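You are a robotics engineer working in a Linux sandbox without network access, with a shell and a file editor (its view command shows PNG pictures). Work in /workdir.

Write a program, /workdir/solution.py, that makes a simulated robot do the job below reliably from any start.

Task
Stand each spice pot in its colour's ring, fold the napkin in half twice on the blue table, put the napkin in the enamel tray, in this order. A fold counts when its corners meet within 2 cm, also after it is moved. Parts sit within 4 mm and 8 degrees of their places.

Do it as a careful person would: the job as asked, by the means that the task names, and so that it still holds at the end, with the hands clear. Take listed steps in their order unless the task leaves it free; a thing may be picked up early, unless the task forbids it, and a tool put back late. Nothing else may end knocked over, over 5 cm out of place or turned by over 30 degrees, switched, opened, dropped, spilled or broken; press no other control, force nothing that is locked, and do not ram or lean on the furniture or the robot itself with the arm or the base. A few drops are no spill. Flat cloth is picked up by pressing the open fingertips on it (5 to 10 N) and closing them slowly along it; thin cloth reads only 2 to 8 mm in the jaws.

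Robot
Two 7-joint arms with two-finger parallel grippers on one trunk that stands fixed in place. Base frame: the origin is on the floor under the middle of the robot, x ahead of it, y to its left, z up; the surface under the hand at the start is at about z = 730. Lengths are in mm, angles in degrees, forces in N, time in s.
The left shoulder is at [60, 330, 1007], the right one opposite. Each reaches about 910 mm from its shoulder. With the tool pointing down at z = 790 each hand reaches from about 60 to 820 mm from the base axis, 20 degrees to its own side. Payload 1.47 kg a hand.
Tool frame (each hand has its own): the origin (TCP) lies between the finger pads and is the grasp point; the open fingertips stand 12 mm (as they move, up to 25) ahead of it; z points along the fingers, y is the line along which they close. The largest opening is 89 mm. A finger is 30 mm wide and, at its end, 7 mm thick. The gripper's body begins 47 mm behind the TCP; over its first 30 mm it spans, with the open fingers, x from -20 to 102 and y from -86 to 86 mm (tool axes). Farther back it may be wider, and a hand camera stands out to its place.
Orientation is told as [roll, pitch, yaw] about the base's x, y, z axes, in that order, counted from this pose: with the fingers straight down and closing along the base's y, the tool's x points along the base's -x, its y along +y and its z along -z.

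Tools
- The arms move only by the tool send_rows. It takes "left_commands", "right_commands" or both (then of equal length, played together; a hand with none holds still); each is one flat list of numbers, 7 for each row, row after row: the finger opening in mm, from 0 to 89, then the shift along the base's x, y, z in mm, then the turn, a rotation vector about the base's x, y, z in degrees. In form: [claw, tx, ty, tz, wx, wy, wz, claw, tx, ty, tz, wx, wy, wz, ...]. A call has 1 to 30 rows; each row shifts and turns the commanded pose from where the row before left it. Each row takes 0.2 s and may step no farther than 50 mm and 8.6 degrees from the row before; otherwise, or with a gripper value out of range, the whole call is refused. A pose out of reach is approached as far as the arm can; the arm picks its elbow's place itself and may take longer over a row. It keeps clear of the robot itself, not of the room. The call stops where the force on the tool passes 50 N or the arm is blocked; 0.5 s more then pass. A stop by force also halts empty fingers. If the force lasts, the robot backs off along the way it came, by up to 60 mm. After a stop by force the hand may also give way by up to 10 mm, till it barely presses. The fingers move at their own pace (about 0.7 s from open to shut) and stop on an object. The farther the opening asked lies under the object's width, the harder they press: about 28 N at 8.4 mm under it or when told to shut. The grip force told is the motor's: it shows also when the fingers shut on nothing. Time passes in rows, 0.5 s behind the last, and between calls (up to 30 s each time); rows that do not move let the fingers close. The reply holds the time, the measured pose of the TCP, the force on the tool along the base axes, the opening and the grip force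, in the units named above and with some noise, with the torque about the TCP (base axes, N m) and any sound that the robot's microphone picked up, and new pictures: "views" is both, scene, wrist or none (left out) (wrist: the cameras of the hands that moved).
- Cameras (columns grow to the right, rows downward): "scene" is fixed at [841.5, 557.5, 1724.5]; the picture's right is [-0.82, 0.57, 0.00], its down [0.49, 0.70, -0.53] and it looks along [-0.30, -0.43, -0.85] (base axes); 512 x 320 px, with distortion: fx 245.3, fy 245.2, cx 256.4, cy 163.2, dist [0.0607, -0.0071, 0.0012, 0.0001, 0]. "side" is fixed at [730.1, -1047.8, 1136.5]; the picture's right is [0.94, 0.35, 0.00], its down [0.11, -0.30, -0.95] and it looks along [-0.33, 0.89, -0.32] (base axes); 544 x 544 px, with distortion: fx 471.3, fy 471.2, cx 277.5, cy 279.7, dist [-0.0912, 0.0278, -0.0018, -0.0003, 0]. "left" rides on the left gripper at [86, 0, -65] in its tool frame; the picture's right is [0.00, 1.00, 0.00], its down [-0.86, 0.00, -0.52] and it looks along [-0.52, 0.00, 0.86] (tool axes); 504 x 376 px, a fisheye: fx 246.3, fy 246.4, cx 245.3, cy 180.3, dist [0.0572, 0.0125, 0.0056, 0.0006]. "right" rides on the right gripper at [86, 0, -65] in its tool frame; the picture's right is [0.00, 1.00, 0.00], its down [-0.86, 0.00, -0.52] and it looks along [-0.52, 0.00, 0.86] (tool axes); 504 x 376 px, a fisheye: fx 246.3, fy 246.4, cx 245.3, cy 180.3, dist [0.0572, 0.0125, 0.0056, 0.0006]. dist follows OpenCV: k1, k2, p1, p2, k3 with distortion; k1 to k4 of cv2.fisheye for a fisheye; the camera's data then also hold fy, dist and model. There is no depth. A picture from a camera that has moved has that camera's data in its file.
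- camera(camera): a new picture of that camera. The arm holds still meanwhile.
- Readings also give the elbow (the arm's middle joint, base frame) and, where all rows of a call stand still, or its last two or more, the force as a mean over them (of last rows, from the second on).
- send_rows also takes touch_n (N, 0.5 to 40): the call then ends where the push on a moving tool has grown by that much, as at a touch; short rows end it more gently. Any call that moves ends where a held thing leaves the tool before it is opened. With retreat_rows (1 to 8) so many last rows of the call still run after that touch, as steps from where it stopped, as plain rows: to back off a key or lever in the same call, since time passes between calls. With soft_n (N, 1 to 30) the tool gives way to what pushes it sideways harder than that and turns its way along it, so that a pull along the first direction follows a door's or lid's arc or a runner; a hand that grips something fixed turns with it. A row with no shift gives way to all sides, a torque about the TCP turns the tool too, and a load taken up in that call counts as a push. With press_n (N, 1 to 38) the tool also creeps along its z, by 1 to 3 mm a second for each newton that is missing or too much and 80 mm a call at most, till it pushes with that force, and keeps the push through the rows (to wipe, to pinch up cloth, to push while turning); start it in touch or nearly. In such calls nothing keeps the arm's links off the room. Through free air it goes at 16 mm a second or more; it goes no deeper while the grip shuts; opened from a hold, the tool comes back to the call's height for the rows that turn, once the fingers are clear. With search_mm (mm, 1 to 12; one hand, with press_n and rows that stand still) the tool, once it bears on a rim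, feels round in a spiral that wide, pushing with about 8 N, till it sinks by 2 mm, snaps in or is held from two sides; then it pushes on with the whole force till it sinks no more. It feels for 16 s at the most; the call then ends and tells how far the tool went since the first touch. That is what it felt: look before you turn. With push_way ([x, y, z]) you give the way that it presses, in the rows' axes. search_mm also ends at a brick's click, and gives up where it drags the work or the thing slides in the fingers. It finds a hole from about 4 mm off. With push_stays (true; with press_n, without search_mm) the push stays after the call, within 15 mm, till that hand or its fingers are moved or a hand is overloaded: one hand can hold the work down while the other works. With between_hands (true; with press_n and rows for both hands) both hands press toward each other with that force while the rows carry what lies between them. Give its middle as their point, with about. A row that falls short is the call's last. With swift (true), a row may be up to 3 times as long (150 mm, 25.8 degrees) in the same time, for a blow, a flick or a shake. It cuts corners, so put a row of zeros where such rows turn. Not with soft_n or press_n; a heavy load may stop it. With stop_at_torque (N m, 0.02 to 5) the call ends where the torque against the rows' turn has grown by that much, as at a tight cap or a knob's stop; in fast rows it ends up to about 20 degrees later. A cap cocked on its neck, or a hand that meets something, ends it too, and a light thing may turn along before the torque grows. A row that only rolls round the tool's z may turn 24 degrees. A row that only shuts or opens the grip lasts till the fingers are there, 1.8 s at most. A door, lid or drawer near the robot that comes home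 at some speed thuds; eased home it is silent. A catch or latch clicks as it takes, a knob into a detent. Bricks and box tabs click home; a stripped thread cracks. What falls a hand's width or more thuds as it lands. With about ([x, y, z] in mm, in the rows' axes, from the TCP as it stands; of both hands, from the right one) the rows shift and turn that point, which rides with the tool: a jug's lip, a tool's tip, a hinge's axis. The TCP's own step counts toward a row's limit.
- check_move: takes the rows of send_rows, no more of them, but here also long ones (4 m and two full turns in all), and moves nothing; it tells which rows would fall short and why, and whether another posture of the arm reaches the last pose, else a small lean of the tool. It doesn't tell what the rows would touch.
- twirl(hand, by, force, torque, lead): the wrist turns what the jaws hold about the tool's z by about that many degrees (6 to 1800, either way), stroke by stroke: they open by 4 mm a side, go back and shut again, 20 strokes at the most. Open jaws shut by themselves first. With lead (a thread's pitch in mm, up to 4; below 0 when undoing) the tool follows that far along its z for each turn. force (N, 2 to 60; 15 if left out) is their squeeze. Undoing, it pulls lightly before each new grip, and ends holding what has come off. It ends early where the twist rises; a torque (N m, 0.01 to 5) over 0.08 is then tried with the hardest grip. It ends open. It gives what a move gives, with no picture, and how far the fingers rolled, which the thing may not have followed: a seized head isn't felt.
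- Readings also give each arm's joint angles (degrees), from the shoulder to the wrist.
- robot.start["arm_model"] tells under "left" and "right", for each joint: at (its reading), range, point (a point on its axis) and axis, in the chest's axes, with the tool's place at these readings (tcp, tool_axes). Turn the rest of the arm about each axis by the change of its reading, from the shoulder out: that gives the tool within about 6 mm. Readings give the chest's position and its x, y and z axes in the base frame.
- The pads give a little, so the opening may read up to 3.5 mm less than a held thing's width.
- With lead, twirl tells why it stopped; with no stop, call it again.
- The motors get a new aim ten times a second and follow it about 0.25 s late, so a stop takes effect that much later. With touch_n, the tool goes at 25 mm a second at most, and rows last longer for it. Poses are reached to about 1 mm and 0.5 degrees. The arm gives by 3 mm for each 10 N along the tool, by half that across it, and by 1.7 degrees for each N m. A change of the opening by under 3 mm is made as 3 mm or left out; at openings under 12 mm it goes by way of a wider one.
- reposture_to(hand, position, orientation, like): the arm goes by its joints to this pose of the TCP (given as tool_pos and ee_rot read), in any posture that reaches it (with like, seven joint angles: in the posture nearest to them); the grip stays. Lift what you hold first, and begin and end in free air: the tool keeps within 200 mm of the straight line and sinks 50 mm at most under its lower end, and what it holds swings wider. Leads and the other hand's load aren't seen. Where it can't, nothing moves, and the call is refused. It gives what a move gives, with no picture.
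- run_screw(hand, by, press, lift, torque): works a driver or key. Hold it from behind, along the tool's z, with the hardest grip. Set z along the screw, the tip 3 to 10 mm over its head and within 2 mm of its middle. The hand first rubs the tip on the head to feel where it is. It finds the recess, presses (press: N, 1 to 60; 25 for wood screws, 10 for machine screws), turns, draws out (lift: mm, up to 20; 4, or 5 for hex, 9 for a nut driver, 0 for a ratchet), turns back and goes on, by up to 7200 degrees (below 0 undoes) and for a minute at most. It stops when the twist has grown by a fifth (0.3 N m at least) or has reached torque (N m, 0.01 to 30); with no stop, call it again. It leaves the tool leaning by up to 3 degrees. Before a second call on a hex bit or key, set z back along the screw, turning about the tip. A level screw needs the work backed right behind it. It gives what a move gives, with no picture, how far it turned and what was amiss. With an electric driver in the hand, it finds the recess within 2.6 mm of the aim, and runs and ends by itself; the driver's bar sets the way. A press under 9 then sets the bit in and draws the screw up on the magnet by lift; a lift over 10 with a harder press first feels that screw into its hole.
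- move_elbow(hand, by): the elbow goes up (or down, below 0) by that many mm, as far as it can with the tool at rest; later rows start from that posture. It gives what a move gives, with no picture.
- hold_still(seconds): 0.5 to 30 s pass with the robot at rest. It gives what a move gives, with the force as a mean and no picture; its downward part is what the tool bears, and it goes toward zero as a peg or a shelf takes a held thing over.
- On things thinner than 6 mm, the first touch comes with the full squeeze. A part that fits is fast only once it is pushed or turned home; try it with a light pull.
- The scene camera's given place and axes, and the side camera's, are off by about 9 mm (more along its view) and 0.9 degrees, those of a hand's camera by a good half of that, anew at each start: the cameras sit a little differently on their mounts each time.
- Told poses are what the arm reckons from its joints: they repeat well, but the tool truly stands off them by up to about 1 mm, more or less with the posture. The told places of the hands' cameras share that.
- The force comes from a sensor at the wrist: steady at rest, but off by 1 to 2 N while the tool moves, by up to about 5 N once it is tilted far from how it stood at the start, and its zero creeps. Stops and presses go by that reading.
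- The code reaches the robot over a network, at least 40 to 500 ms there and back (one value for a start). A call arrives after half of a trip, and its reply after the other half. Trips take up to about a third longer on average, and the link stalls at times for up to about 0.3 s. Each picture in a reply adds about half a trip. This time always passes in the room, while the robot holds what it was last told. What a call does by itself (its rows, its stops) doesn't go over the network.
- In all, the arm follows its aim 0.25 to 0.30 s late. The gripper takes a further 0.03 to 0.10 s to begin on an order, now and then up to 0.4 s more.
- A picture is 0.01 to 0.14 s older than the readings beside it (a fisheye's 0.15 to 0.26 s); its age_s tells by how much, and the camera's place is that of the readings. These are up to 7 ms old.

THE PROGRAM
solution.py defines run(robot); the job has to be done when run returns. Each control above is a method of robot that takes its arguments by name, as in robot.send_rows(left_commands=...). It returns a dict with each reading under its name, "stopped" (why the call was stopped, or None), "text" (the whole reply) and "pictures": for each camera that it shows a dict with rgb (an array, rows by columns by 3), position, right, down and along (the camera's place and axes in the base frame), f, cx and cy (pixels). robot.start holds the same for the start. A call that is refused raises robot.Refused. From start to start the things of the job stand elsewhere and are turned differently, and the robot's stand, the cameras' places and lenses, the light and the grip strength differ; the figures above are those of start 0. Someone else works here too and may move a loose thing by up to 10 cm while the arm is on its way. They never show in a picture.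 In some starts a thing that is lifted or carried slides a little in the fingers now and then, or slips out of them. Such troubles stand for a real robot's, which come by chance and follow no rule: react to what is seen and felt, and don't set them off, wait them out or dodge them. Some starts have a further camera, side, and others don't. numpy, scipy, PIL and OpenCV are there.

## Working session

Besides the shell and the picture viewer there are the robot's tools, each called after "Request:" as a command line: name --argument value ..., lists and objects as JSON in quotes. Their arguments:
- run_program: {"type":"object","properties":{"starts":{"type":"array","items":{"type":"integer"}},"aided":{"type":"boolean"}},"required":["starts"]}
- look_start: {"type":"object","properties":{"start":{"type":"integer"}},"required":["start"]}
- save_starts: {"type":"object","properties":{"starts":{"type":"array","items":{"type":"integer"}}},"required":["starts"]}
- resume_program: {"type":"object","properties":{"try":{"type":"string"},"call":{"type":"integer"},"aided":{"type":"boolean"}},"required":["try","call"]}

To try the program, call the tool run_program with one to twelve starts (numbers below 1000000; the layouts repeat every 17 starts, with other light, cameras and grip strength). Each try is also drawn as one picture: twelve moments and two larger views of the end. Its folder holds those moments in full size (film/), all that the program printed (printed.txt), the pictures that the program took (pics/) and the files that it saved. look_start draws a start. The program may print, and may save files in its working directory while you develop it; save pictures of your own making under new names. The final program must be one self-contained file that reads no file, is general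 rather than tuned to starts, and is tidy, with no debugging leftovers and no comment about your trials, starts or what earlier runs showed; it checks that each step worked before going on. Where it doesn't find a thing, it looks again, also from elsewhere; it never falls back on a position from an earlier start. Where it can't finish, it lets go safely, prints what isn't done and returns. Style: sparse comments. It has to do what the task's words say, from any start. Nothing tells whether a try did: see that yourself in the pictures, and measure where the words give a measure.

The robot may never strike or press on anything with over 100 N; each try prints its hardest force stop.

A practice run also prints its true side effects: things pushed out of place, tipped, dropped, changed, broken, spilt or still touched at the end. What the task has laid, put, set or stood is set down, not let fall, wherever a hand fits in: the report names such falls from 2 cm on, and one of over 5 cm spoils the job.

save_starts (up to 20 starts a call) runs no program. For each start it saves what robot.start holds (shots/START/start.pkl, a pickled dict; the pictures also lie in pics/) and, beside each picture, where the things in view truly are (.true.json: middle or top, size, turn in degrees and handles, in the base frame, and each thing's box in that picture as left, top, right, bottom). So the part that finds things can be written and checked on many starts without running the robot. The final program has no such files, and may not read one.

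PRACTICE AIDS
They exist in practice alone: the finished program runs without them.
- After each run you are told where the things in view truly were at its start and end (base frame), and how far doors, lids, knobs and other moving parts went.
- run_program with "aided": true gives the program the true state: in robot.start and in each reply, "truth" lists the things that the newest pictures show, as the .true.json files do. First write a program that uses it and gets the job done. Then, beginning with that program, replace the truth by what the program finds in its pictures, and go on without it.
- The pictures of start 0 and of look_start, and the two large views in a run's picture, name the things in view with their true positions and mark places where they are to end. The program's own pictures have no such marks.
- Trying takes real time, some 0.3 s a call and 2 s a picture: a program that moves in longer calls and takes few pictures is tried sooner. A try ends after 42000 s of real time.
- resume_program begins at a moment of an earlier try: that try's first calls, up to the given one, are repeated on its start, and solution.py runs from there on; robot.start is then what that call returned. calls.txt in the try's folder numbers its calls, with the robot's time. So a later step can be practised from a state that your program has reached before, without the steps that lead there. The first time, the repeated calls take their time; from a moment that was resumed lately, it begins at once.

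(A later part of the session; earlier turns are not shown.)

Request:
run_program --starts '[780,781,782,783,784,785,786,787,788,789,790,791]' --aided true

```text
start 780: the program ran to its end; ended at 476 s after 254 calls; force stops 0; side effects: none; picture: runs/171_start780/film.png
truly, at the start (base frame, mm): spice stand middle [650.0, -391.0, 743.0], turned -77.0 degrees; salt pot middle [413.0, -524.0, 758.0], turned 95.0 degrees; pepper pot middle [519.0, -329.0, 758.0], turned -123.0 degrees; chilli pot middle [714.0, -636.0, 758.0], turned 126.0 degrees; turmeric pot middle [543.0, -541.0, 758.0], turned 133.0 degrees; coriander pot middle [630.0, -660.0, 758.0], turned -19.0 degrees; cumin pot middle [616.0, -544.0, 758.0], turned 2.0 degrees; ginger pot middle [800.0, -594.0, 758.0], turned -154.0 degrees; cloves pot middle [716.0, -559.0, 758.0], turned 58.0 degrees; napkin middle [636.0, 306.0, 749.0], its own corners [[569.0, 408.0, 735.0], [516.0, 207.0, 735.0], [684.0, 183.0, 735.0], [744.0, 395.0, 735.0]], 39% lying open; blue table top [740.0, -55.0, 730.0], turned -90.0 degrees; linen tray top [638.0, 304.0, 734.0], turned -98.0 degrees; inner sleeve middle [570.0, -765.0, 767.0], turned 0.0 degrees
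truly, at the end (base frame, mm): spice stand middle [650.0, -391.0, 743.0], turned -77.0 degrees; salt pot middle [413.0, -524.0, 758.0], turned 95.0 degrees; pepper pot middle [519.0, -329.0, 758.0], turned -123.0 degrees; chilli pot middle [714.0, -636.0, 758.0], turned 126.0 degrees; turmeric pot middle [543.0, -541.0, 758.0], turned 133.0 degrees; coriander pot middle [630.0, -660.0, 758.0], turned -19.0 degrees; cumin pot middle [616.0, -544.0, 758.0], turned 2.0 degrees; ginger pot middle [800.0, -594.0, 758.0], turned -154.0 degrees; cloves pot middle [716.0, -559.0, 758.0], turned 58.0 degrees; napkin middle [492.0, 240.0, 739.0], its own corners [[429.0, 146.0, 737.0], [420.0, 151.0, 736.0], [417.0, 151.0, 735.0], [426.0, 150.0, 735.0]], 26% lying open; blue table top [740.0, -55.0, 730.0], turned -90.0 degrees; linen tray top [503.0, 243.0, 734.0], turned -169.0 degrees; enamel tray middle [503.0, 243.0, 742.0], turned -169.0 degrees; door lever middle [59.0, 732.0, 1021.0], turned to -0.0 degrees (shut 0.0, open 40.0)
truly, parts that move: door lever turns from 0 (shut) to 40 (open) degrees: -0 at the start, -0 to -0 on the way, -0 at the end

start 781: the program ran to its end; ended at 436 s after 234 calls; force stops 0; side effects: none; picture: runs/171_start781/film.png
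truly, at the start (base frame, mm): spice stand middle [515.0, -252.0, 743.0], turned -7.0 degrees; salt pot middle [471.0, -522.0, 758.0], turned 3.0 degrees; pepper pot middle [625.0, -544.0, 758.0], turned 117.0 degrees; chilli pot middle [393.0, -359.0, 758.0], turned -164.0 degrees; turmeric pot middle [545.0, -506.0, 758.0], turned -131.0 degrees; coriander pot middle [652.0, -609.0, 758.0], turned 18.0 degrees; cumin pot middle [405.0, -569.0, 758.0], turned -68.0 degrees; ginger pot middle [550.0, -565.0, 758.0], turned 7.0 degrees; cloves pot middle [822.0, -533.0, 758.0], turned 72.0 degrees; napkin middle [525.0, 279.0, 749.0], its own corners [[441.0, 368.0, 735.0], [423.0, 161.0, 735.0], [593.0, 166.0, 735.0], [615.0, 386.0, 735.0]], 39% lying open; blue table top [640.0, -55.0, 730.0], turned -90.0 degrees; linen tray top [527.0, 278.0, 734.0], turned -88.0 degrees; inner sleeve middle [470.0, -765.0, 767.0], turned 0.0 degrees; flame spreader middle [455.0, -860.0, 743.0], turned 0.0 degrees; outer sleeve middle [580.0, -795.0, 764.0], turned 0.0 degrees; filler cap middle [480.0, -940.0, 740.0], turned 0.0 degrees
truly, at the end (base frame, mm): spice stand middle [515.0, -252.0, 743.0], turned -7.0 degrees; salt pot middle [471.0, -522.0, 758.0], turned 3.0 degrees; pepper pot middle [625.0, -544.0, 758.0], turned 117.0 degrees; chilli pot middle [393.0, -359.0, 758.0], turned -164.0 degrees; turmeric pot middle [545.0, -506.0, 758.0], turned -131.0 degrees; coriander pot middle [652.0, -609.0, 758.0], turned 18.0 degrees; cumin pot middle [405.0, -569.0, 758.0], turned -68.0 degrees; ginger pot middle [550.0, -565.0, 758.0], turned 7.0 degrees; cloves pot middle [822.0, -533.0, 758.0], turned 72.0 degrees; napkin middle [434.0, 253.0, 738.0], its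 own corners [[368.0, 158.0, 737.0], [358.0, 166.0, 736.0], [360.0, 166.0, 735.0], [365.0, 166.0, 735.0]], 26% lying open; blue table top [640.0, -55.0, 730.0], turned -90.0 degrees; linen tray top [442.0, 252.0, 734.0], turned -169.0 degrees; enamel tray middle [442.0, 252.0, 742.0], turned -169.0 degrees
truly, parts that move: door lever turns from 0 (shut) to 40 (open) degrees: -0 at the start, -0 to -0 on the way, -0 at the end

start 782: the program ran to its end; ended at 519 s after 246 calls; force stops 0; side effects: none; picture: runs/171_start782/film.png
truly, at the start (base frame, mm): spice stand middle [447.0, -171.0, 743.0], turned -123.0 degrees; salt pot middle [770.0, -473.0, 758.0], turned 158.0 degrees; pepper pot middle [609.0, -325.0, 758.0], turned -73.0 degrees; chilli pot middle [518.0, -535.0, 758.0], turned -17.0 degrees; turmeric pot middle [613.0, -380.0, 758.0], turned -84.0 degrees; coriander pot middle [519.0, -387.0, 758.0], turned -47.0 degrees; cumin pot middle [634.0, -497.0, 758.0], turned -143.0 degrees; ginger pot middle [623.0, -446.0, 758.0], turned 89.0 degrees; cloves pot middle [365.0, -483.0, 758.0], turned 134.0 degrees; napkin middle [670.0, 318.0, 749.0], its own corners [[560.0, 372.0, 735.0], [618.0, 172.0, 735.0], [775.0, 237.0, 735.0], [717.0, 450.0, 735.0]], 39% lying open; blue table top [640.0, -5.0, 730.0], turned -90.0 degrees; linen tray top [673.0, 318.0, 734.0], turned -67.0 degrees; inner sleeve middle [470.0, -715.0, 767.0], turned 0.0 degrees; flame spreader middle [455.0, -810.0, 743.0], turned 0.0 degrees; outer sleeve middle [580.0, -745.0, 764.0], turned 0.0 degrees; filler cap middle [480.0, -890.0, 740.0], turned 0.0 degrees
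truly, at the end (base frame, mm): spice stand middle [447.0, -171.0, 743.0], turned -123.0 degrees; salt pot middle [770.0, -473.0, 758.0], turned 158.0 degrees; pepper pot middle [609.0, -325.0, 758.0], turned -73.0 degrees; chilli pot middle [518.0, -535.0, 758.0], turned -17.0 degrees; turmeric pot middle [613.0, -380.0, 758.0], turned -84.0 degrees; coriander pot middle [519.0, -387.0, 758.0], turned -47.0 degrees; cumin pot middle [634.0, -497.0, 758.0], turned -143.0 degrees; ginger pot middle [623.0, -446.0, 758.0], turned 89.0 degrees; cloves pot middle [365.0, -483.0, 758.0], turned 134.0 degrees; napkin middle [412.0, 316.0, 739.0], its own corners [[339.0, 228.0, 737.0], [332.0, 236.0, 737.0], [337.0, 233.0, 735.0], [339.0, 232.0, 735.0]], 25% lying open; blue table top [640.0, -5.0, 730.0], turned -90.0 degrees; linen tray top [412.0, 319.0, 734.0], turned -169.0 degrees; enamel tray middle [412.0, 319.0, 742.0], turned -169.0 degrees; inner sleeve middle [470.0, -715.0, 767.0], turned 0.0 degrees

start 783: the program ran to its end; ended at 431 s after 234 calls; force stops 0; side effects: none; picture: runs/171_start783/film.png
truly, at the start (base frame, mm): spice stand middle [430.0, -190.0, 743.0], turned -162.0 degrees; salt pot middle [369.0, -513.0, 758.0], turned 169.0 degrees; pepper pot middle [512.0, -602.0, 758.0], turned 67.0 degrees; chilli pot middle [677.0, -535.0, 758.0], turned 113.0 degrees; turmeric pot middle [590.0, -491.0, 758.0], turned 59.0 degrees; coriander pot middle [648.0, -642.0, 758.0], turned 180.0 degrees; cumin pot middle [545.0, -371.0, 758.0], turned -108.0 degrees; ginger pot middle [601.0, -375.0, 758.0], turned 157.0 degrees; cloves pot middle [387.0, -441.0, 758.0], turned -31.0 degrees; napkin middle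 [481.0, 248.0, 749.0], its own corners [[373.0, 306.0, 735.0], [423.0, 103.0, 735.0], [582.0, 163.0, 735.0], [532.0, 378.0, 735.0]], 39% lying open; blue table top [640.0, -55.0, 730.0], turned -90.0 degrees; linen tray top [484.0, 248.0, 734.0], turned -69.0 degrees; enamel tray middle [484.0, 248.0, 742.0], turned -69.0 degrees; yellow t-shirt middle [730.0, -47.0, 763.0], its own corners (two of the hem, then the upper outer ends) [[677.0, -126.0, 732.0], [657.0, 49.0, 735.0], [725.0, 20.0, 731.0], [733.0, -69.0, 731.0]], the middle of its top edge [747.0, 17.0, 732.0], 18% lying open
truly, at the end (base frame, mm): spice stand middle [430.0, -190.0, 743.0], turned -162.0 degrees; salt pot middle [369.0, -513.0, 758.0], turned 169.0 degrees; pepper pot middle [512.0, -602.0, 758.0], turned 67.0 degrees; chilli pot middle [677.0, -535.0, 758.0], turned 113.0 degrees; turmeric pot middle [590.0, -491.0, 758.0], turned 59.0 degrees; coriander pot middle [648.0, -642.0, 758.0], turned 180.0 degrees; cumin pot middle [545.0, -371.0, 758.0], turned -108.0 degrees; ginger pot middle [601.0, -375.0, 758.0], turned 157.0 degrees; cloves pot middle [387.0, -441.0, 758.0], turned -31.0 degrees; napkin middle [417.0, 305.0, 739.0], its own corners [[350.0, 213.0, 743.0], [345.0, 217.0, 735.0], [346.0, 216.0, 735.0], [353.0, 215.0, 735.0]], 25% lying open; blue table top [640.0, -55.0, 730.0], turned -90.0 degrees; linen tray top [429.0, 306.0, 734.0], turned -170.0 degrees; enamel tray middle [429.0, 306.0, 742.0], turned -170.0 degrees
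truly, parts that move: door lever turns from 0 (shut) to 40 (open) degrees: -0 at the start, -0 to -0 on the way, -0 at the end

start 784: the program ran to its end; ended at 490 s after 238 calls; force stops 0; side effects: none; picture: runs/171_start784/film.png
truly, at the start (base frame, mm): spice stand middle [514.0, -298.0, 743.0], turned 176.0 degrees; salt pot middle [367.0, -503.0, 758.0], turned -76.0 degrees; pepper pot middle [532.0, -655.0, 758.0], turned 164.0 degrees; chilli pot middle [541.0, -731.0, 758.0], turned -15.0 degrees; turmeric pot middle [614.0, -700.0, 758.0], turned -127.0 degrees; coriander pot middle [454.0, -649.0, 758.0], turned 37.0 degrees; cumin pot middle [535.0, -518.0, 758.0], turned -99.0 degrees; ginger pot middle [603.0, -558.0, 758.0], turned 146.0 degrees; cloves pot middle [541.0, -454.0, 758.0], turned 142.0 degrees; napkin middle [522.0, 131.0, 749.0], its own corners [[462.0, 237.0, 735.0], [395.0, 40.0, 735.0], [561.0, 4.0, 735.0], [635.0, 212.0, 735.0]], 39% lying open; blue table top [640.0, -155.0, 730.0], turned -90.0 degrees; linen tray top [524.0, 129.0, 734.0], turned -102.0 degrees; enamel tray middle [524.0, 129.0, 742.0], turned -102.0 degrees; folded teal t-shirt middle [778.0, -462.0, 761.0], turned -89.0 degrees; folded teal t-shirt middle [789.0, -469.0, 740.0], turned -91.0 degrees; yellow t-shirt middle [730.0, -147.0, 763.0], its own corners (two of the hem, then the upper outer ends) [[677.0, -226.0, 732.0], [657.0, -51.0, 735.0], [725.0, -80.0, 731.0], [733.0, -169.0, 731.0]], the middle of its top edge [747.0, -83.0, 732.0], 18% lying open
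truly, at the end (base frame, mm): spice stand middle [514.0, -298.0, 743.0], turned 176.0 degrees; salt pot middle [367.0, -503.0, 758.0], turned -76.0 degrees; pepper pot middle [532.0, -655.0, 758.0], turned 164.0 degrees; chilli pot middle [541.0, -731.0, 758.0], turned -15.0 degrees; turmeric pot middle [614.0, -700.0, 758.0], turned -127.0 degrees; coriander pot middle [454.0, -649.0, 758.0], turned 37.0 degrees; cumin pot middle [535.0, -518.0, 758.0], turned -99.0 degrees; ginger pot middle [603.0, -558.0, 758.0], turned 146.0 degrees; cloves pot middle [541.0, -454.0, 758.0], turned 142.0 degrees; napkin middle [428.0, 221.0, 740.0], its own corners [[359.0, 134.0, 739.0], [359.0, 141.0, 738.0], [352.0, 129.0, 737.0], [356.0, 130.0, 735.0]], 25% lying open; blue table top [640.0, -155.0, 730.0], turned -90.0 degrees; linen tray top [431.0, 223.0, 734.0], turned -169.0 degrees; enamel tray middle [431.0, 223.0, 742.0], turned -169.0 degrees

start 785: the program ran to its end; ended at 441 s after 231 calls; force stops 0; side effects: none; picture: runs/171_start785/film.png
truly, at the start (base frame, mm): spice stand middle [390.0, -183.0, 743.0], turned 6.0 degrees; salt pot middle [488.0, -391.0, 758.0], turned -141.0 degrees; pepper pot middle [768.0, -523.0, 758.0], turned 43.0 degrees; chilli pot middle [565.0, -371.0, 758.0], turned 77.0 degrees; turmeric pot middle [519.0, -450.0, 758.0], turned -23.0 degrees; coriander pot middle [756.0, -445.0, 758.0], turned 155.0 degrees; cumin pot middle [599.0, -298.0, 758.0], turned 87.0 degrees; ginger pot middle [693.0, -508.0, 758.0], turned -118.0 degrees; cloves pot middle [334.0, -470.0, 758.0], turned 138.0 degrees; napkin middle [630.0, 366.0, 749.0], its own corners [[510.0, 392.0, 735.0], [613.0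, 211.0, 735.0], [750.0, 311.0, 735.0], [644.0, 505.0, 735.0]], 40% lying open; blue table top [640.0, 45.0, 730.0], turned -90.0 degrees; linen tray top [632.0, 366.0, 734.0], turned -53.0 degrees; enamel tray middle [632.0, 366.0, 742.0], turned -53.0 degrees; yellow t-shirt middle [730.0, 53.0, 763.0], its own corners (two of the hem, then the upper outer ends) [[677.0, -26.0, 732.0], [657.0, 149.0, 735.0], [725.0, 120.0, 731.0], [733.0, 31.0, 731.0]], the middle of its top edge [747.0, 117.0, 732.0], 18% lying open
truly, at the end (base frame, mm): spice stand middle [390.0, -183.0, 743.0], turned 6.0 degrees; salt pot middle [488.0, -391.0, 758.0], turned -141.0 degrees; pepper pot middle [768.0, -523.0, 758.0], turned 43.0 degrees; chilli pot middle [565.0, -371.0, 758.0], turned 77.0 degrees; turmeric pot middle [519.0, -450.0, 758.0], turned -23.0 degrees; coriander pot middle [756.0, -445.0, 758.0], turned 155.0 degrees; cumin pot middle [599.0, -298.0, 758.0], turned 87.0 degrees; ginger pot middle [693.0, -508.0, 758.0], turned -118.0 degrees; cloves pot middle [334.0, -470.0, 758.0], turned 138.0 degrees; napkin middle [414.0, 296.0, 739.0], its own corners [[357.0, 200.0, 744.0], [348.0, 207.0, 736.0], [351.0, 201.0, 735.0], [357.0, 202.0, 735.0]], 25% lying open; blue table top [640.0, 45.0, 730.0], turned -90.0 degrees; linen tray top [416.0, 306.0, 734.0], turned -169.0 degrees; enamel tray middle [416.0, 306.0, 742.0], turned -169.0 degrees; inner sleeve middle [470.0, -665.0, 767.0], turned 0.0 degrees

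start 786: the program ran to its end; ended at 567 s after 243 calls; force stops 0; side effects: none; picture: runs/171_start786/film.png
truly, at the start (base frame, mm): spice stand middle [520.0, -180.0, 743.0], turned -102.0 degrees; salt pot middle [390.0, -400.0, 758.0], turned -60.0 degrees; pepper pot middle [666.0, -608.0, 758.0], turned 136.0 degrees; chilli pot middle [706.0, -662.0, 758.0], turned -178.0 degrees; turmeric pot middle [277.0, -411.0, 758.0], turned 178.0 degrees; coriander pot middle [477.0, -438.0, 758.0], turned -130.0 degrees; cumin pot middle [597.0, -519.0, 758.0], turned 158.0 degrees; ginger pot middle [571.0, -632.0, 758.0], turned -41.0 degrees; cloves pot middle [288.0, -592.0, 758.0], turned 51.0 degrees; napkin middle [491.0, 373.0, 749.0], its own corners [[404.0, 459.0, 735.0], [394.0, 251.0, 735.0], [563.0, 262.0, 735.0], [578.0, 482.0, 735.0]], 39% lying open; blue table top [640.0, -55.0, 730.0], turned -90.0 degrees; linen tray top [493.0, 372.0, 734.0], turned -86.0 degrees; enamel tray middle [493.0, 372.0, 742.0], turned -86.0 degrees; folded teal t-shirt middle [778.0, -362.0, 761.0], turned -89.0 degrees; yellow t-shirt middle [730.0, -47.0, 763.0], its own corners (two of the hem, then the upper outer ends) [[677.0, -126.0, 732.0], [657.0, 49.0, 735.0], [725.0, 20.0, 731.0], [733.0, -69.0, 731.0]], the middle of its top edge [747.0, 17.0, 732.0], 18% lying open; folded teal t-shirt middle [789.0, -369.0, 740.0], turned -91.0 degrees
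truly, at the end (base frame, mm): spice stand middle [520.0, -180.0, 743.0], turned -102.0 degrees; salt pot middle [390.0, -400.0, 758.0], turned -60.0 degrees; pepper pot middle [666.0, -608.0, 758.0], turned 136.0 degrees; chilli pot middle [706.0, -662.0, 758.0], turned -178.0 degrees; turmeric pot middle [277.0, -411.0, 758.0], turned 178.0 degrees; coriander pot middle [477.0, -438.0, 758.0], turned -130.0 degrees; cumin pot middle [597.0, -519.0, 758.0], turned 158.0 degrees; ginger pot middle [571.0, -632.0, 758.0], turned -41.0 degrees; cloves pot middle [288.0, -592.0, 758.0], turned 51.0 degrees; napkin middle [444.0, 332.0, 739.0], its own corners [[381.0, 243.0, 742.0], [374.0, 246.0, 737.0], [382.0, 232.0, 736.0], [391.0, 233.0, 735.0]], 26% lying open; blue table top [640.0, -55.0, 730.0], turned -90.0 degrees; linen tray top [442.0, 328.0, 734.0], turned -169.0 degrees; enamel tray middle [442.0, 328.0, 742.0], turned -169.0 degrees

start 787: the program ran to its end; ended at 414 s after 221 calls; force stops 0; side effects: none; picture: runs/171_start787/film.png
truly, at the start (base frame, mm): spice stand middle [548.0, -306.0, 743.0], turned -89.0 degrees; salt pot middle [447.0, -472.0, 758.0], turned 93.0 degrees; pepper pot middle [526.0, -462.0, 758.0], turned -37.0 degrees; chilli pot middle [431.0, -278.0, 758.0], turned -115.0 degrees; turmeric pot middle [618.0, -467.0, 758.0], turned 65.0 degrees; coriander pot middle [743.0, -465.0, 758.0], turned -32.0 degrees; cumin pot middle [463.0, -546.0, 758.0], turned -77.0 degrees; ginger pot middle [567.0, -519.0, 758.0], turned -179.0 degrees; cloves pot middle [350.0, -302.0, 758.0], turned 116.0 degrees; napkin middle [679.0, 411.0, 749.0], its own corners [[565.0, 458.0, 735.0],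 [634.0, 261.0, 735.0], [787.0, 335.0, 735.0], [718.0, 545.0, 735.0]], 39% lying open; blue table top [640.0, 45.0, 730.0], turned -90.0 degrees; linen tray top [681.0, 411.0, 734.0], turned -64.0 degrees; folded teal t-shirt middle [778.0, -262.0, 761.0], turned -89.0 degrees; folded teal t-shirt middle [789.0, -269.0, 740.0], turned -91.0 degrees
truly, at the end (base frame, mm): spice stand middle [548.0, -306.0, 743.0], turned -89.0 degrees; salt pot middle [447.0, -472.0, 758.0], turned 93.0 degrees; pepper pot middle [526.0, -462.0, 758.0], turned -37.0 degrees; chilli pot middle [431.0, -278.0, 758.0], turned -115.0 degrees; turmeric pot middle [618.0, -467.0, 758.0], turned 65.0 degrees; coriander pot middle [743.0, -465.0, 758.0], turned -32.0 degrees; cumin pot middle [463.0, -546.0, 758.0], turned -77.0 degrees; ginger pot middle [567.0, -519.0, 758.0], turned -179.0 degrees; cloves pot middle [350.0, -302.0, 758.0], turned 116.0 degrees; napkin middle [434.0, 255.0, 740.0], its own corners [[364.0, 163.0, 738.0], [367.0, 168.0, 736.0], [360.0, 164.0, 735.0], [372.0, 163.0, 735.0]], 25% lying open; blue table top [640.0, 45.0, 730.0], turned -90.0 degrees; linen tray top [430.0, 247.0, 734.0], turned -169.0 degrees; enamel tray middle [430.0, 247.0, 742.0], turned -169.0 degrees; inner sleeve middle [470.0, -665.0, 767.0], turned 0.0 degrees

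start 788: the program ran to its end; ended at 426 s after 233 calls; force stops 0; side effects: none; picture: runs/171_start788/film.png
truly, at the start (base frame, mm): spice stand middle [494.0, -321.0, 743.0], turned 5.0 degrees; salt pot middle [272.0, -456.0, 758.0], turned -80.0 degrees; pepper pot middle [495.0, -532.0, 758.0], turned 64.0 degrees; chilli pot middle [408.0, -513.0, 758.0], turned 58.0 degrees; turmeric pot middle [505.0, -459.0, 758.0], turned 19.0 degrees; coriander pot middle [735.0, -555.0, 758.0], turned 35.0 degrees; cumin pot middle [642.0, -549.0, 758.0], turned -63.0 degrees; ginger pot middle [464.0, -597.0, 758.0], turned 33.0 degrees; cloves pot middle [565.0, -655.0, 758.0], turned 108.0 degrees; napkin middle [565.0, 315.0, 749.0], its own corners [[544.0, 436.0, 735.0], [416.0, 271.0, 735.0], [561.0, 183.0, 735.0], [699.0, 355.0, 735.0]], 39% lying open; blue table top [640.0, -55.0, 730.0], turned -90.0 degrees; linen tray top [566.0, 313.0, 734.0], turned -121.0 degrees; folded teal t-shirt middle [778.0, -362.0, 761.0], turned -89.0 degrees; folded teal t-shirt middle [789.0, -369.0, 740.0], turned -91.0 degrees; yellow t-shirt middle [730.0, -47.0, 763.0], its own corners (two of the hem, then the upper outer ends) [[677.0, -126.0, 732.0], [657.0, 49.0, 735.0], [725.0, 20.0, 731.0], [733.0, -69.0, 731.0]], the middle of its top edge [747.0, 17.0, 732.0], 18% lying open
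truly, at the end (base frame, mm): spice stand middle [494.0, -321.0, 743.0], turned 5.0 degrees; salt pot middle [272.0, -456.0, 758.0], turned -80.0 degrees; pepper pot middle [495.0, -532.0, 758.0], turned 64.0 degrees; chilli pot middle [408.0, -513.0, 758.0], turned 58.0 degrees; turmeric pot middle [505.0, -459.0, 758.0], turned 19.0 degrees; coriander pot middle [735.0, -555.0, 758.0], turned 35.0 degrees; cumin pot middle [642.0, -549.0, 758.0], turned -63.0 degrees; ginger pot middle [464.0, -597.0, 758.0], turned 33.0 degrees; cloves pot middle [565.0, -655.0, 758.0], turned 108.0 degrees; napkin middle [432.0, 248.0, 739.0], its own corners [[374.0, 161.0, 741.0], [362.0, 162.0, 737.0], [361.0, 152.0, 736.0], [366.0, 153.0, 735.0]], 27% lying open; blue table top [640.0, -55.0, 730.0], turned -90.0 degrees; linen tray top [419.0, 246.0, 734.0], turned -169.0 degrees; enamel tray middle [419.0, 246.0, 742.0], turned -169.0 degrees
truly, parts that move: door lever turns from 0 (shut) to 40 (open) degrees: -0 at the start, -0 to -0 on the way, -0 at the end

start 789: the program ran to its end; ended at 593 s after 309 calls; force stops 0; side effects: none; picture: runs/171_start789/film.png
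truly, at the start (base frame, mm): spice stand middle [459.0, -118.0, 743.0], turned -97.0 degrees; salt pot middle [438.0, -324.0, 758.0], turned 22.0 degrees; pepper pot middle [553.0, -307.0, 758.0], turned 10.0 degrees; chilli pot middle [723.0, -448.0, 758.0], turned 121.0 degrees; turmeric pot middle [671.0, -358.0, 758.0], turned -178.0 degrees; coriander pot middle [652.0, -162.0, 758.0], turned 10.0 degrees; cumin pot middle [539.0, -538.0, 758.0], turned -17.0 degrees; ginger pot middle [630.0, -477.0, 758.0], turned -89.0 degrees; cloves pot middle [334.0, -482.0, 758.0], turned 154.0 degrees; napkin middle [679.0, 401.0, 749.0], its own corners [[594.0, 489.0, 735.0], [580.0, 281.0, 735.0], [749.0, 288.0, 735.0], [768.0, 509.0, 735.0]], 39% lying open; blue table top [690.0, 45.0, 730.0], turned -90.0 degrees; linen tray top [682.0, 400.0, 734.0], turned -87.0 degrees; folded teal t-shirt middle [828.0, -262.0, 761.0], turned -89.0 degrees; folded teal t-shirt middle [839.0, -269.0, 740.0], turned -91.0 degrees; yellow t-shirt middle [780.0, 53.0, 763.0], its own corners (two of the hem, then the upper outer ends) [[727.0, -26.0, 732.0], [707.0, 149.0, 735.0], [775.0, 120.0, 731.0], [783.0, 31.0, 731.0]], the middle of its top edge [797.0, 117.0, 732.0], 18% lying open
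truly, at the end (base frame, mm): spice stand middle [459.0, -118.0, 743.0], turned -97.0 degrees; salt pot middle [438.0, -324.0, 758.0], turned 22.0 degrees; pepper pot middle [553.0, -307.0, 758.0], turned 10.0 degrees; chilli pot middle [723.0, -448.0, 758.0], turned 121.0 degrees; turmeric pot middle [671.0, -358.0, 758.0], turned -178.0 degrees; coriander pot middle [652.0, -162.0, 758.0], turned 10.0 degrees; cumin pot middle [539.0, -538.0, 758.0], turned -17.0 degrees; ginger pot middle [630.0, -477.0, 758.0], turned -89.0 degrees; cloves pot middle [334.0, -482.0, 758.0], turned 154.0 degrees; napkin middle [465.0, 371.0, 739.0], its own corners [[415.0, 263.0, 739.0], [409.0, 271.0, 739.0], [404.0, 272.0, 735.0], [413.0, 275.0, 735.0]], 26% lying open; blue table top [690.0, 45.0, 730.0], turned -90.0 degrees; linen tray top [451.0, 367.0, 734.0], turned -169.0 degrees; enamel tray middle [451.0, 367.0, 742.0], turned -169.0 degrees; inner sleeve middle [520.0, -665.0, 767.0], turned 0.0 degrees

start 790: the program ran to its end; ended at 501 s after 241 calls; force stops 0; side effects: none; picture: runs/171_start790/film.png
truly, at the start (base frame, mm): spice stand middle [463.0, -309.0, 743.0], turned 7.0 degrees; salt pot middle [652.0, -610.0, 758.0], turned -149.0 degrees; pepper pot middle [482.0, -529.0, 758.0], turned -37.0 degrees; chilli pot middle [557.0, -586.0, 758.0], turned 148.0 degrees; turmeric pot middle [560.0, -439.0, 758.0], turned -60.0 degrees; coriander pot middle [583.0, -658.0, 758.0], turned 180.0 degrees; cumin pot middle [417.0, -495.0, 758.0], turned -132.0 degrees; ginger pot middle [371.0, -621.0, 758.0], turned 168.0 degrees; cloves pot middle [270.0, -444.0, 758.0], turned 153.0 degrees; napkin middle [588.0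, 308.0, 749.0], its own corners [[506.0, 398.0, 735.0], [484.0, 191.0, 735.0], [654.0, 193.0, 735.0], [681.0, 412.0, 735.0]], 39% lying open; blue table top [640.0, -105.0, 730.0], turned -90.0 degrees; linen tray top [590.0, 306.0, 734.0], turned -89.0 degrees; folded teal t-shirt middle [778.0, -412.0, 761.0], turned -89.0 degrees
truly, at the end (base frame, mm): spice stand middle [463.0, -309.0, 743.0], turned 7.0 degrees; salt pot middle [652.0, -610.0, 758.0], turned -149.0 degrees; pepper pot middle [482.0, -529.0, 758.0], turned -37.0 degrees; chilli pot middle [557.0, -586.0, 758.0], turned 148.0 degrees; turmeric pot middle [560.0, -439.0, 758.0], turned -60.0 degrees; coriander pot middle [583.0, -658.0, 758.0], turned 180.0 degrees; cumin pot middle [417.0, -495.0, 758.0], turned -132.0 degrees; ginger pot middle [371.0, -621.0, 758.0], turned 168.0 degrees; cloves pot middle [270.0, -444.0, 758.0], turned 153.0 degrees; napkin middle [440.0, 256.0, 739.0], its own corners [[377.0, 167.0, 739.0], [364.0, 175.0, 737.0], [370.0, 168.0, 735.0], [373.0, 166.0, 735.0]], 26% lying open; blue table top [640.0, -105.0, 730.0], turned -90.0 degrees; linen tray top [434.0, 246.0, 734.0], turned -169.0 degrees; enamel tray middle [434.0, 246.0, 742.0], turned -169.0 degrees
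truly, parts that move: door lever turns from 0 (shut) to 40 (open) degrees: -0 at the start, -0 to -0 on the way, -0 at the end

start 791: the program ran to its end; ended at 517 s after 244 calls; force stops 0; side effects: none; picture: runs/171_start791/film.png
truly, at the start (base frame, mm): spice stand middle [365.0, -83.0, 743.0], turned -75.0 degrees; salt pot middle [629.0, -449.0, 758.0], turned 20.0 degrees; pepper pot middle [495.0, -322.0, 758.0], turned -151.0 degrees; chilli pot middle [564.0, -317.0, 758.0], turned -179.0 degrees; turmeric pot middle [564.0, -450.0, 758.0], turned -147.0 degrees; coriander pot middle [709.0, -468.0, 758.0], turned 117.0 degrees; cumin pot middle [386.0, -358.0, 758.0], turned 105.0 degrees; ginger pot middle [588.0, -542.0, 758.0], turned -155.0 degrees; cloves pot middle [785.0, -541.0, 758.0], turned -26.0 degrees; napkin middle [664.0, 390.0, 749.0], its own corners [[614.0, 502.0, 735.0], [529.0, 312.0, 735.0], [691.0, 260.0, 735.0], [785.0, 460.0, 735.0]], 39% lying open; blue table top [640.0, 45.0, 730.0], turned -90.0 degrees; linen tray top [666.0, 388.0, 734.0], turned -107.0 degrees; enamel tray middle [666.0, 388.0, 742.0], turned -107.0 degrees; yellow t-shirt middle [730.0, 53.0, 763.0], its own corners (two of the hem, then the upper outer ends) [[677.0, -26.0, 732.0], [657.0, 149.0, 735.0], [725.0, 120.0, 731.0], [733.0, 31.0, 731.0]], the middle of its top edge [747.0, 117.0, 732.0], 18% lying open
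truly, at the end (base frame, mm): spice stand middle [365.0, -120.0, 743.0], turned -77.0 degrees; salt pot middle [629.0, -449.0, 758.0], turned 20.0 degrees; pepper pot middle [495.0, -322.0, 758.0], turned -151.0 degrees; chilli pot middle [564.0, -317.0, 758.0], turned -179.0 degrees; turmeric pot middle [564.0, -450.0, 758.0], turned -147.0 degrees; coriander pot middle [709.0, -468.0, 758.0], turned 117.0 degrees; cumin pot middle [386.0, -358.0, 758.0], turned 105.0 degrees; ginger pot middle [588.0, -542.0, 758.0], turned -155.0 degrees; cloves pot middle [785.0, -541.0, 758.0], turned -26.0 degrees; napkin middle [405.0, 361.0, 739.0], its own corners [[349.0, 263.0, 746.0], [345.0, 270.0, 745.0], [341.0, 264.0, 735.0], [350.0, 263.0, 735.0]], 26% lying open; blue table top [640.0, 45.0, 730.0], turned -90.0 degrees; linen tray top [396.0, 360.0, 734.0], turned -169.0 degrees; enamel tray middle [396.0, 360.0, 742.0], turned -169.0 degrees; inner sleeve middle [470.0, -665.0, 767.0], turned 0.0 degrees
```

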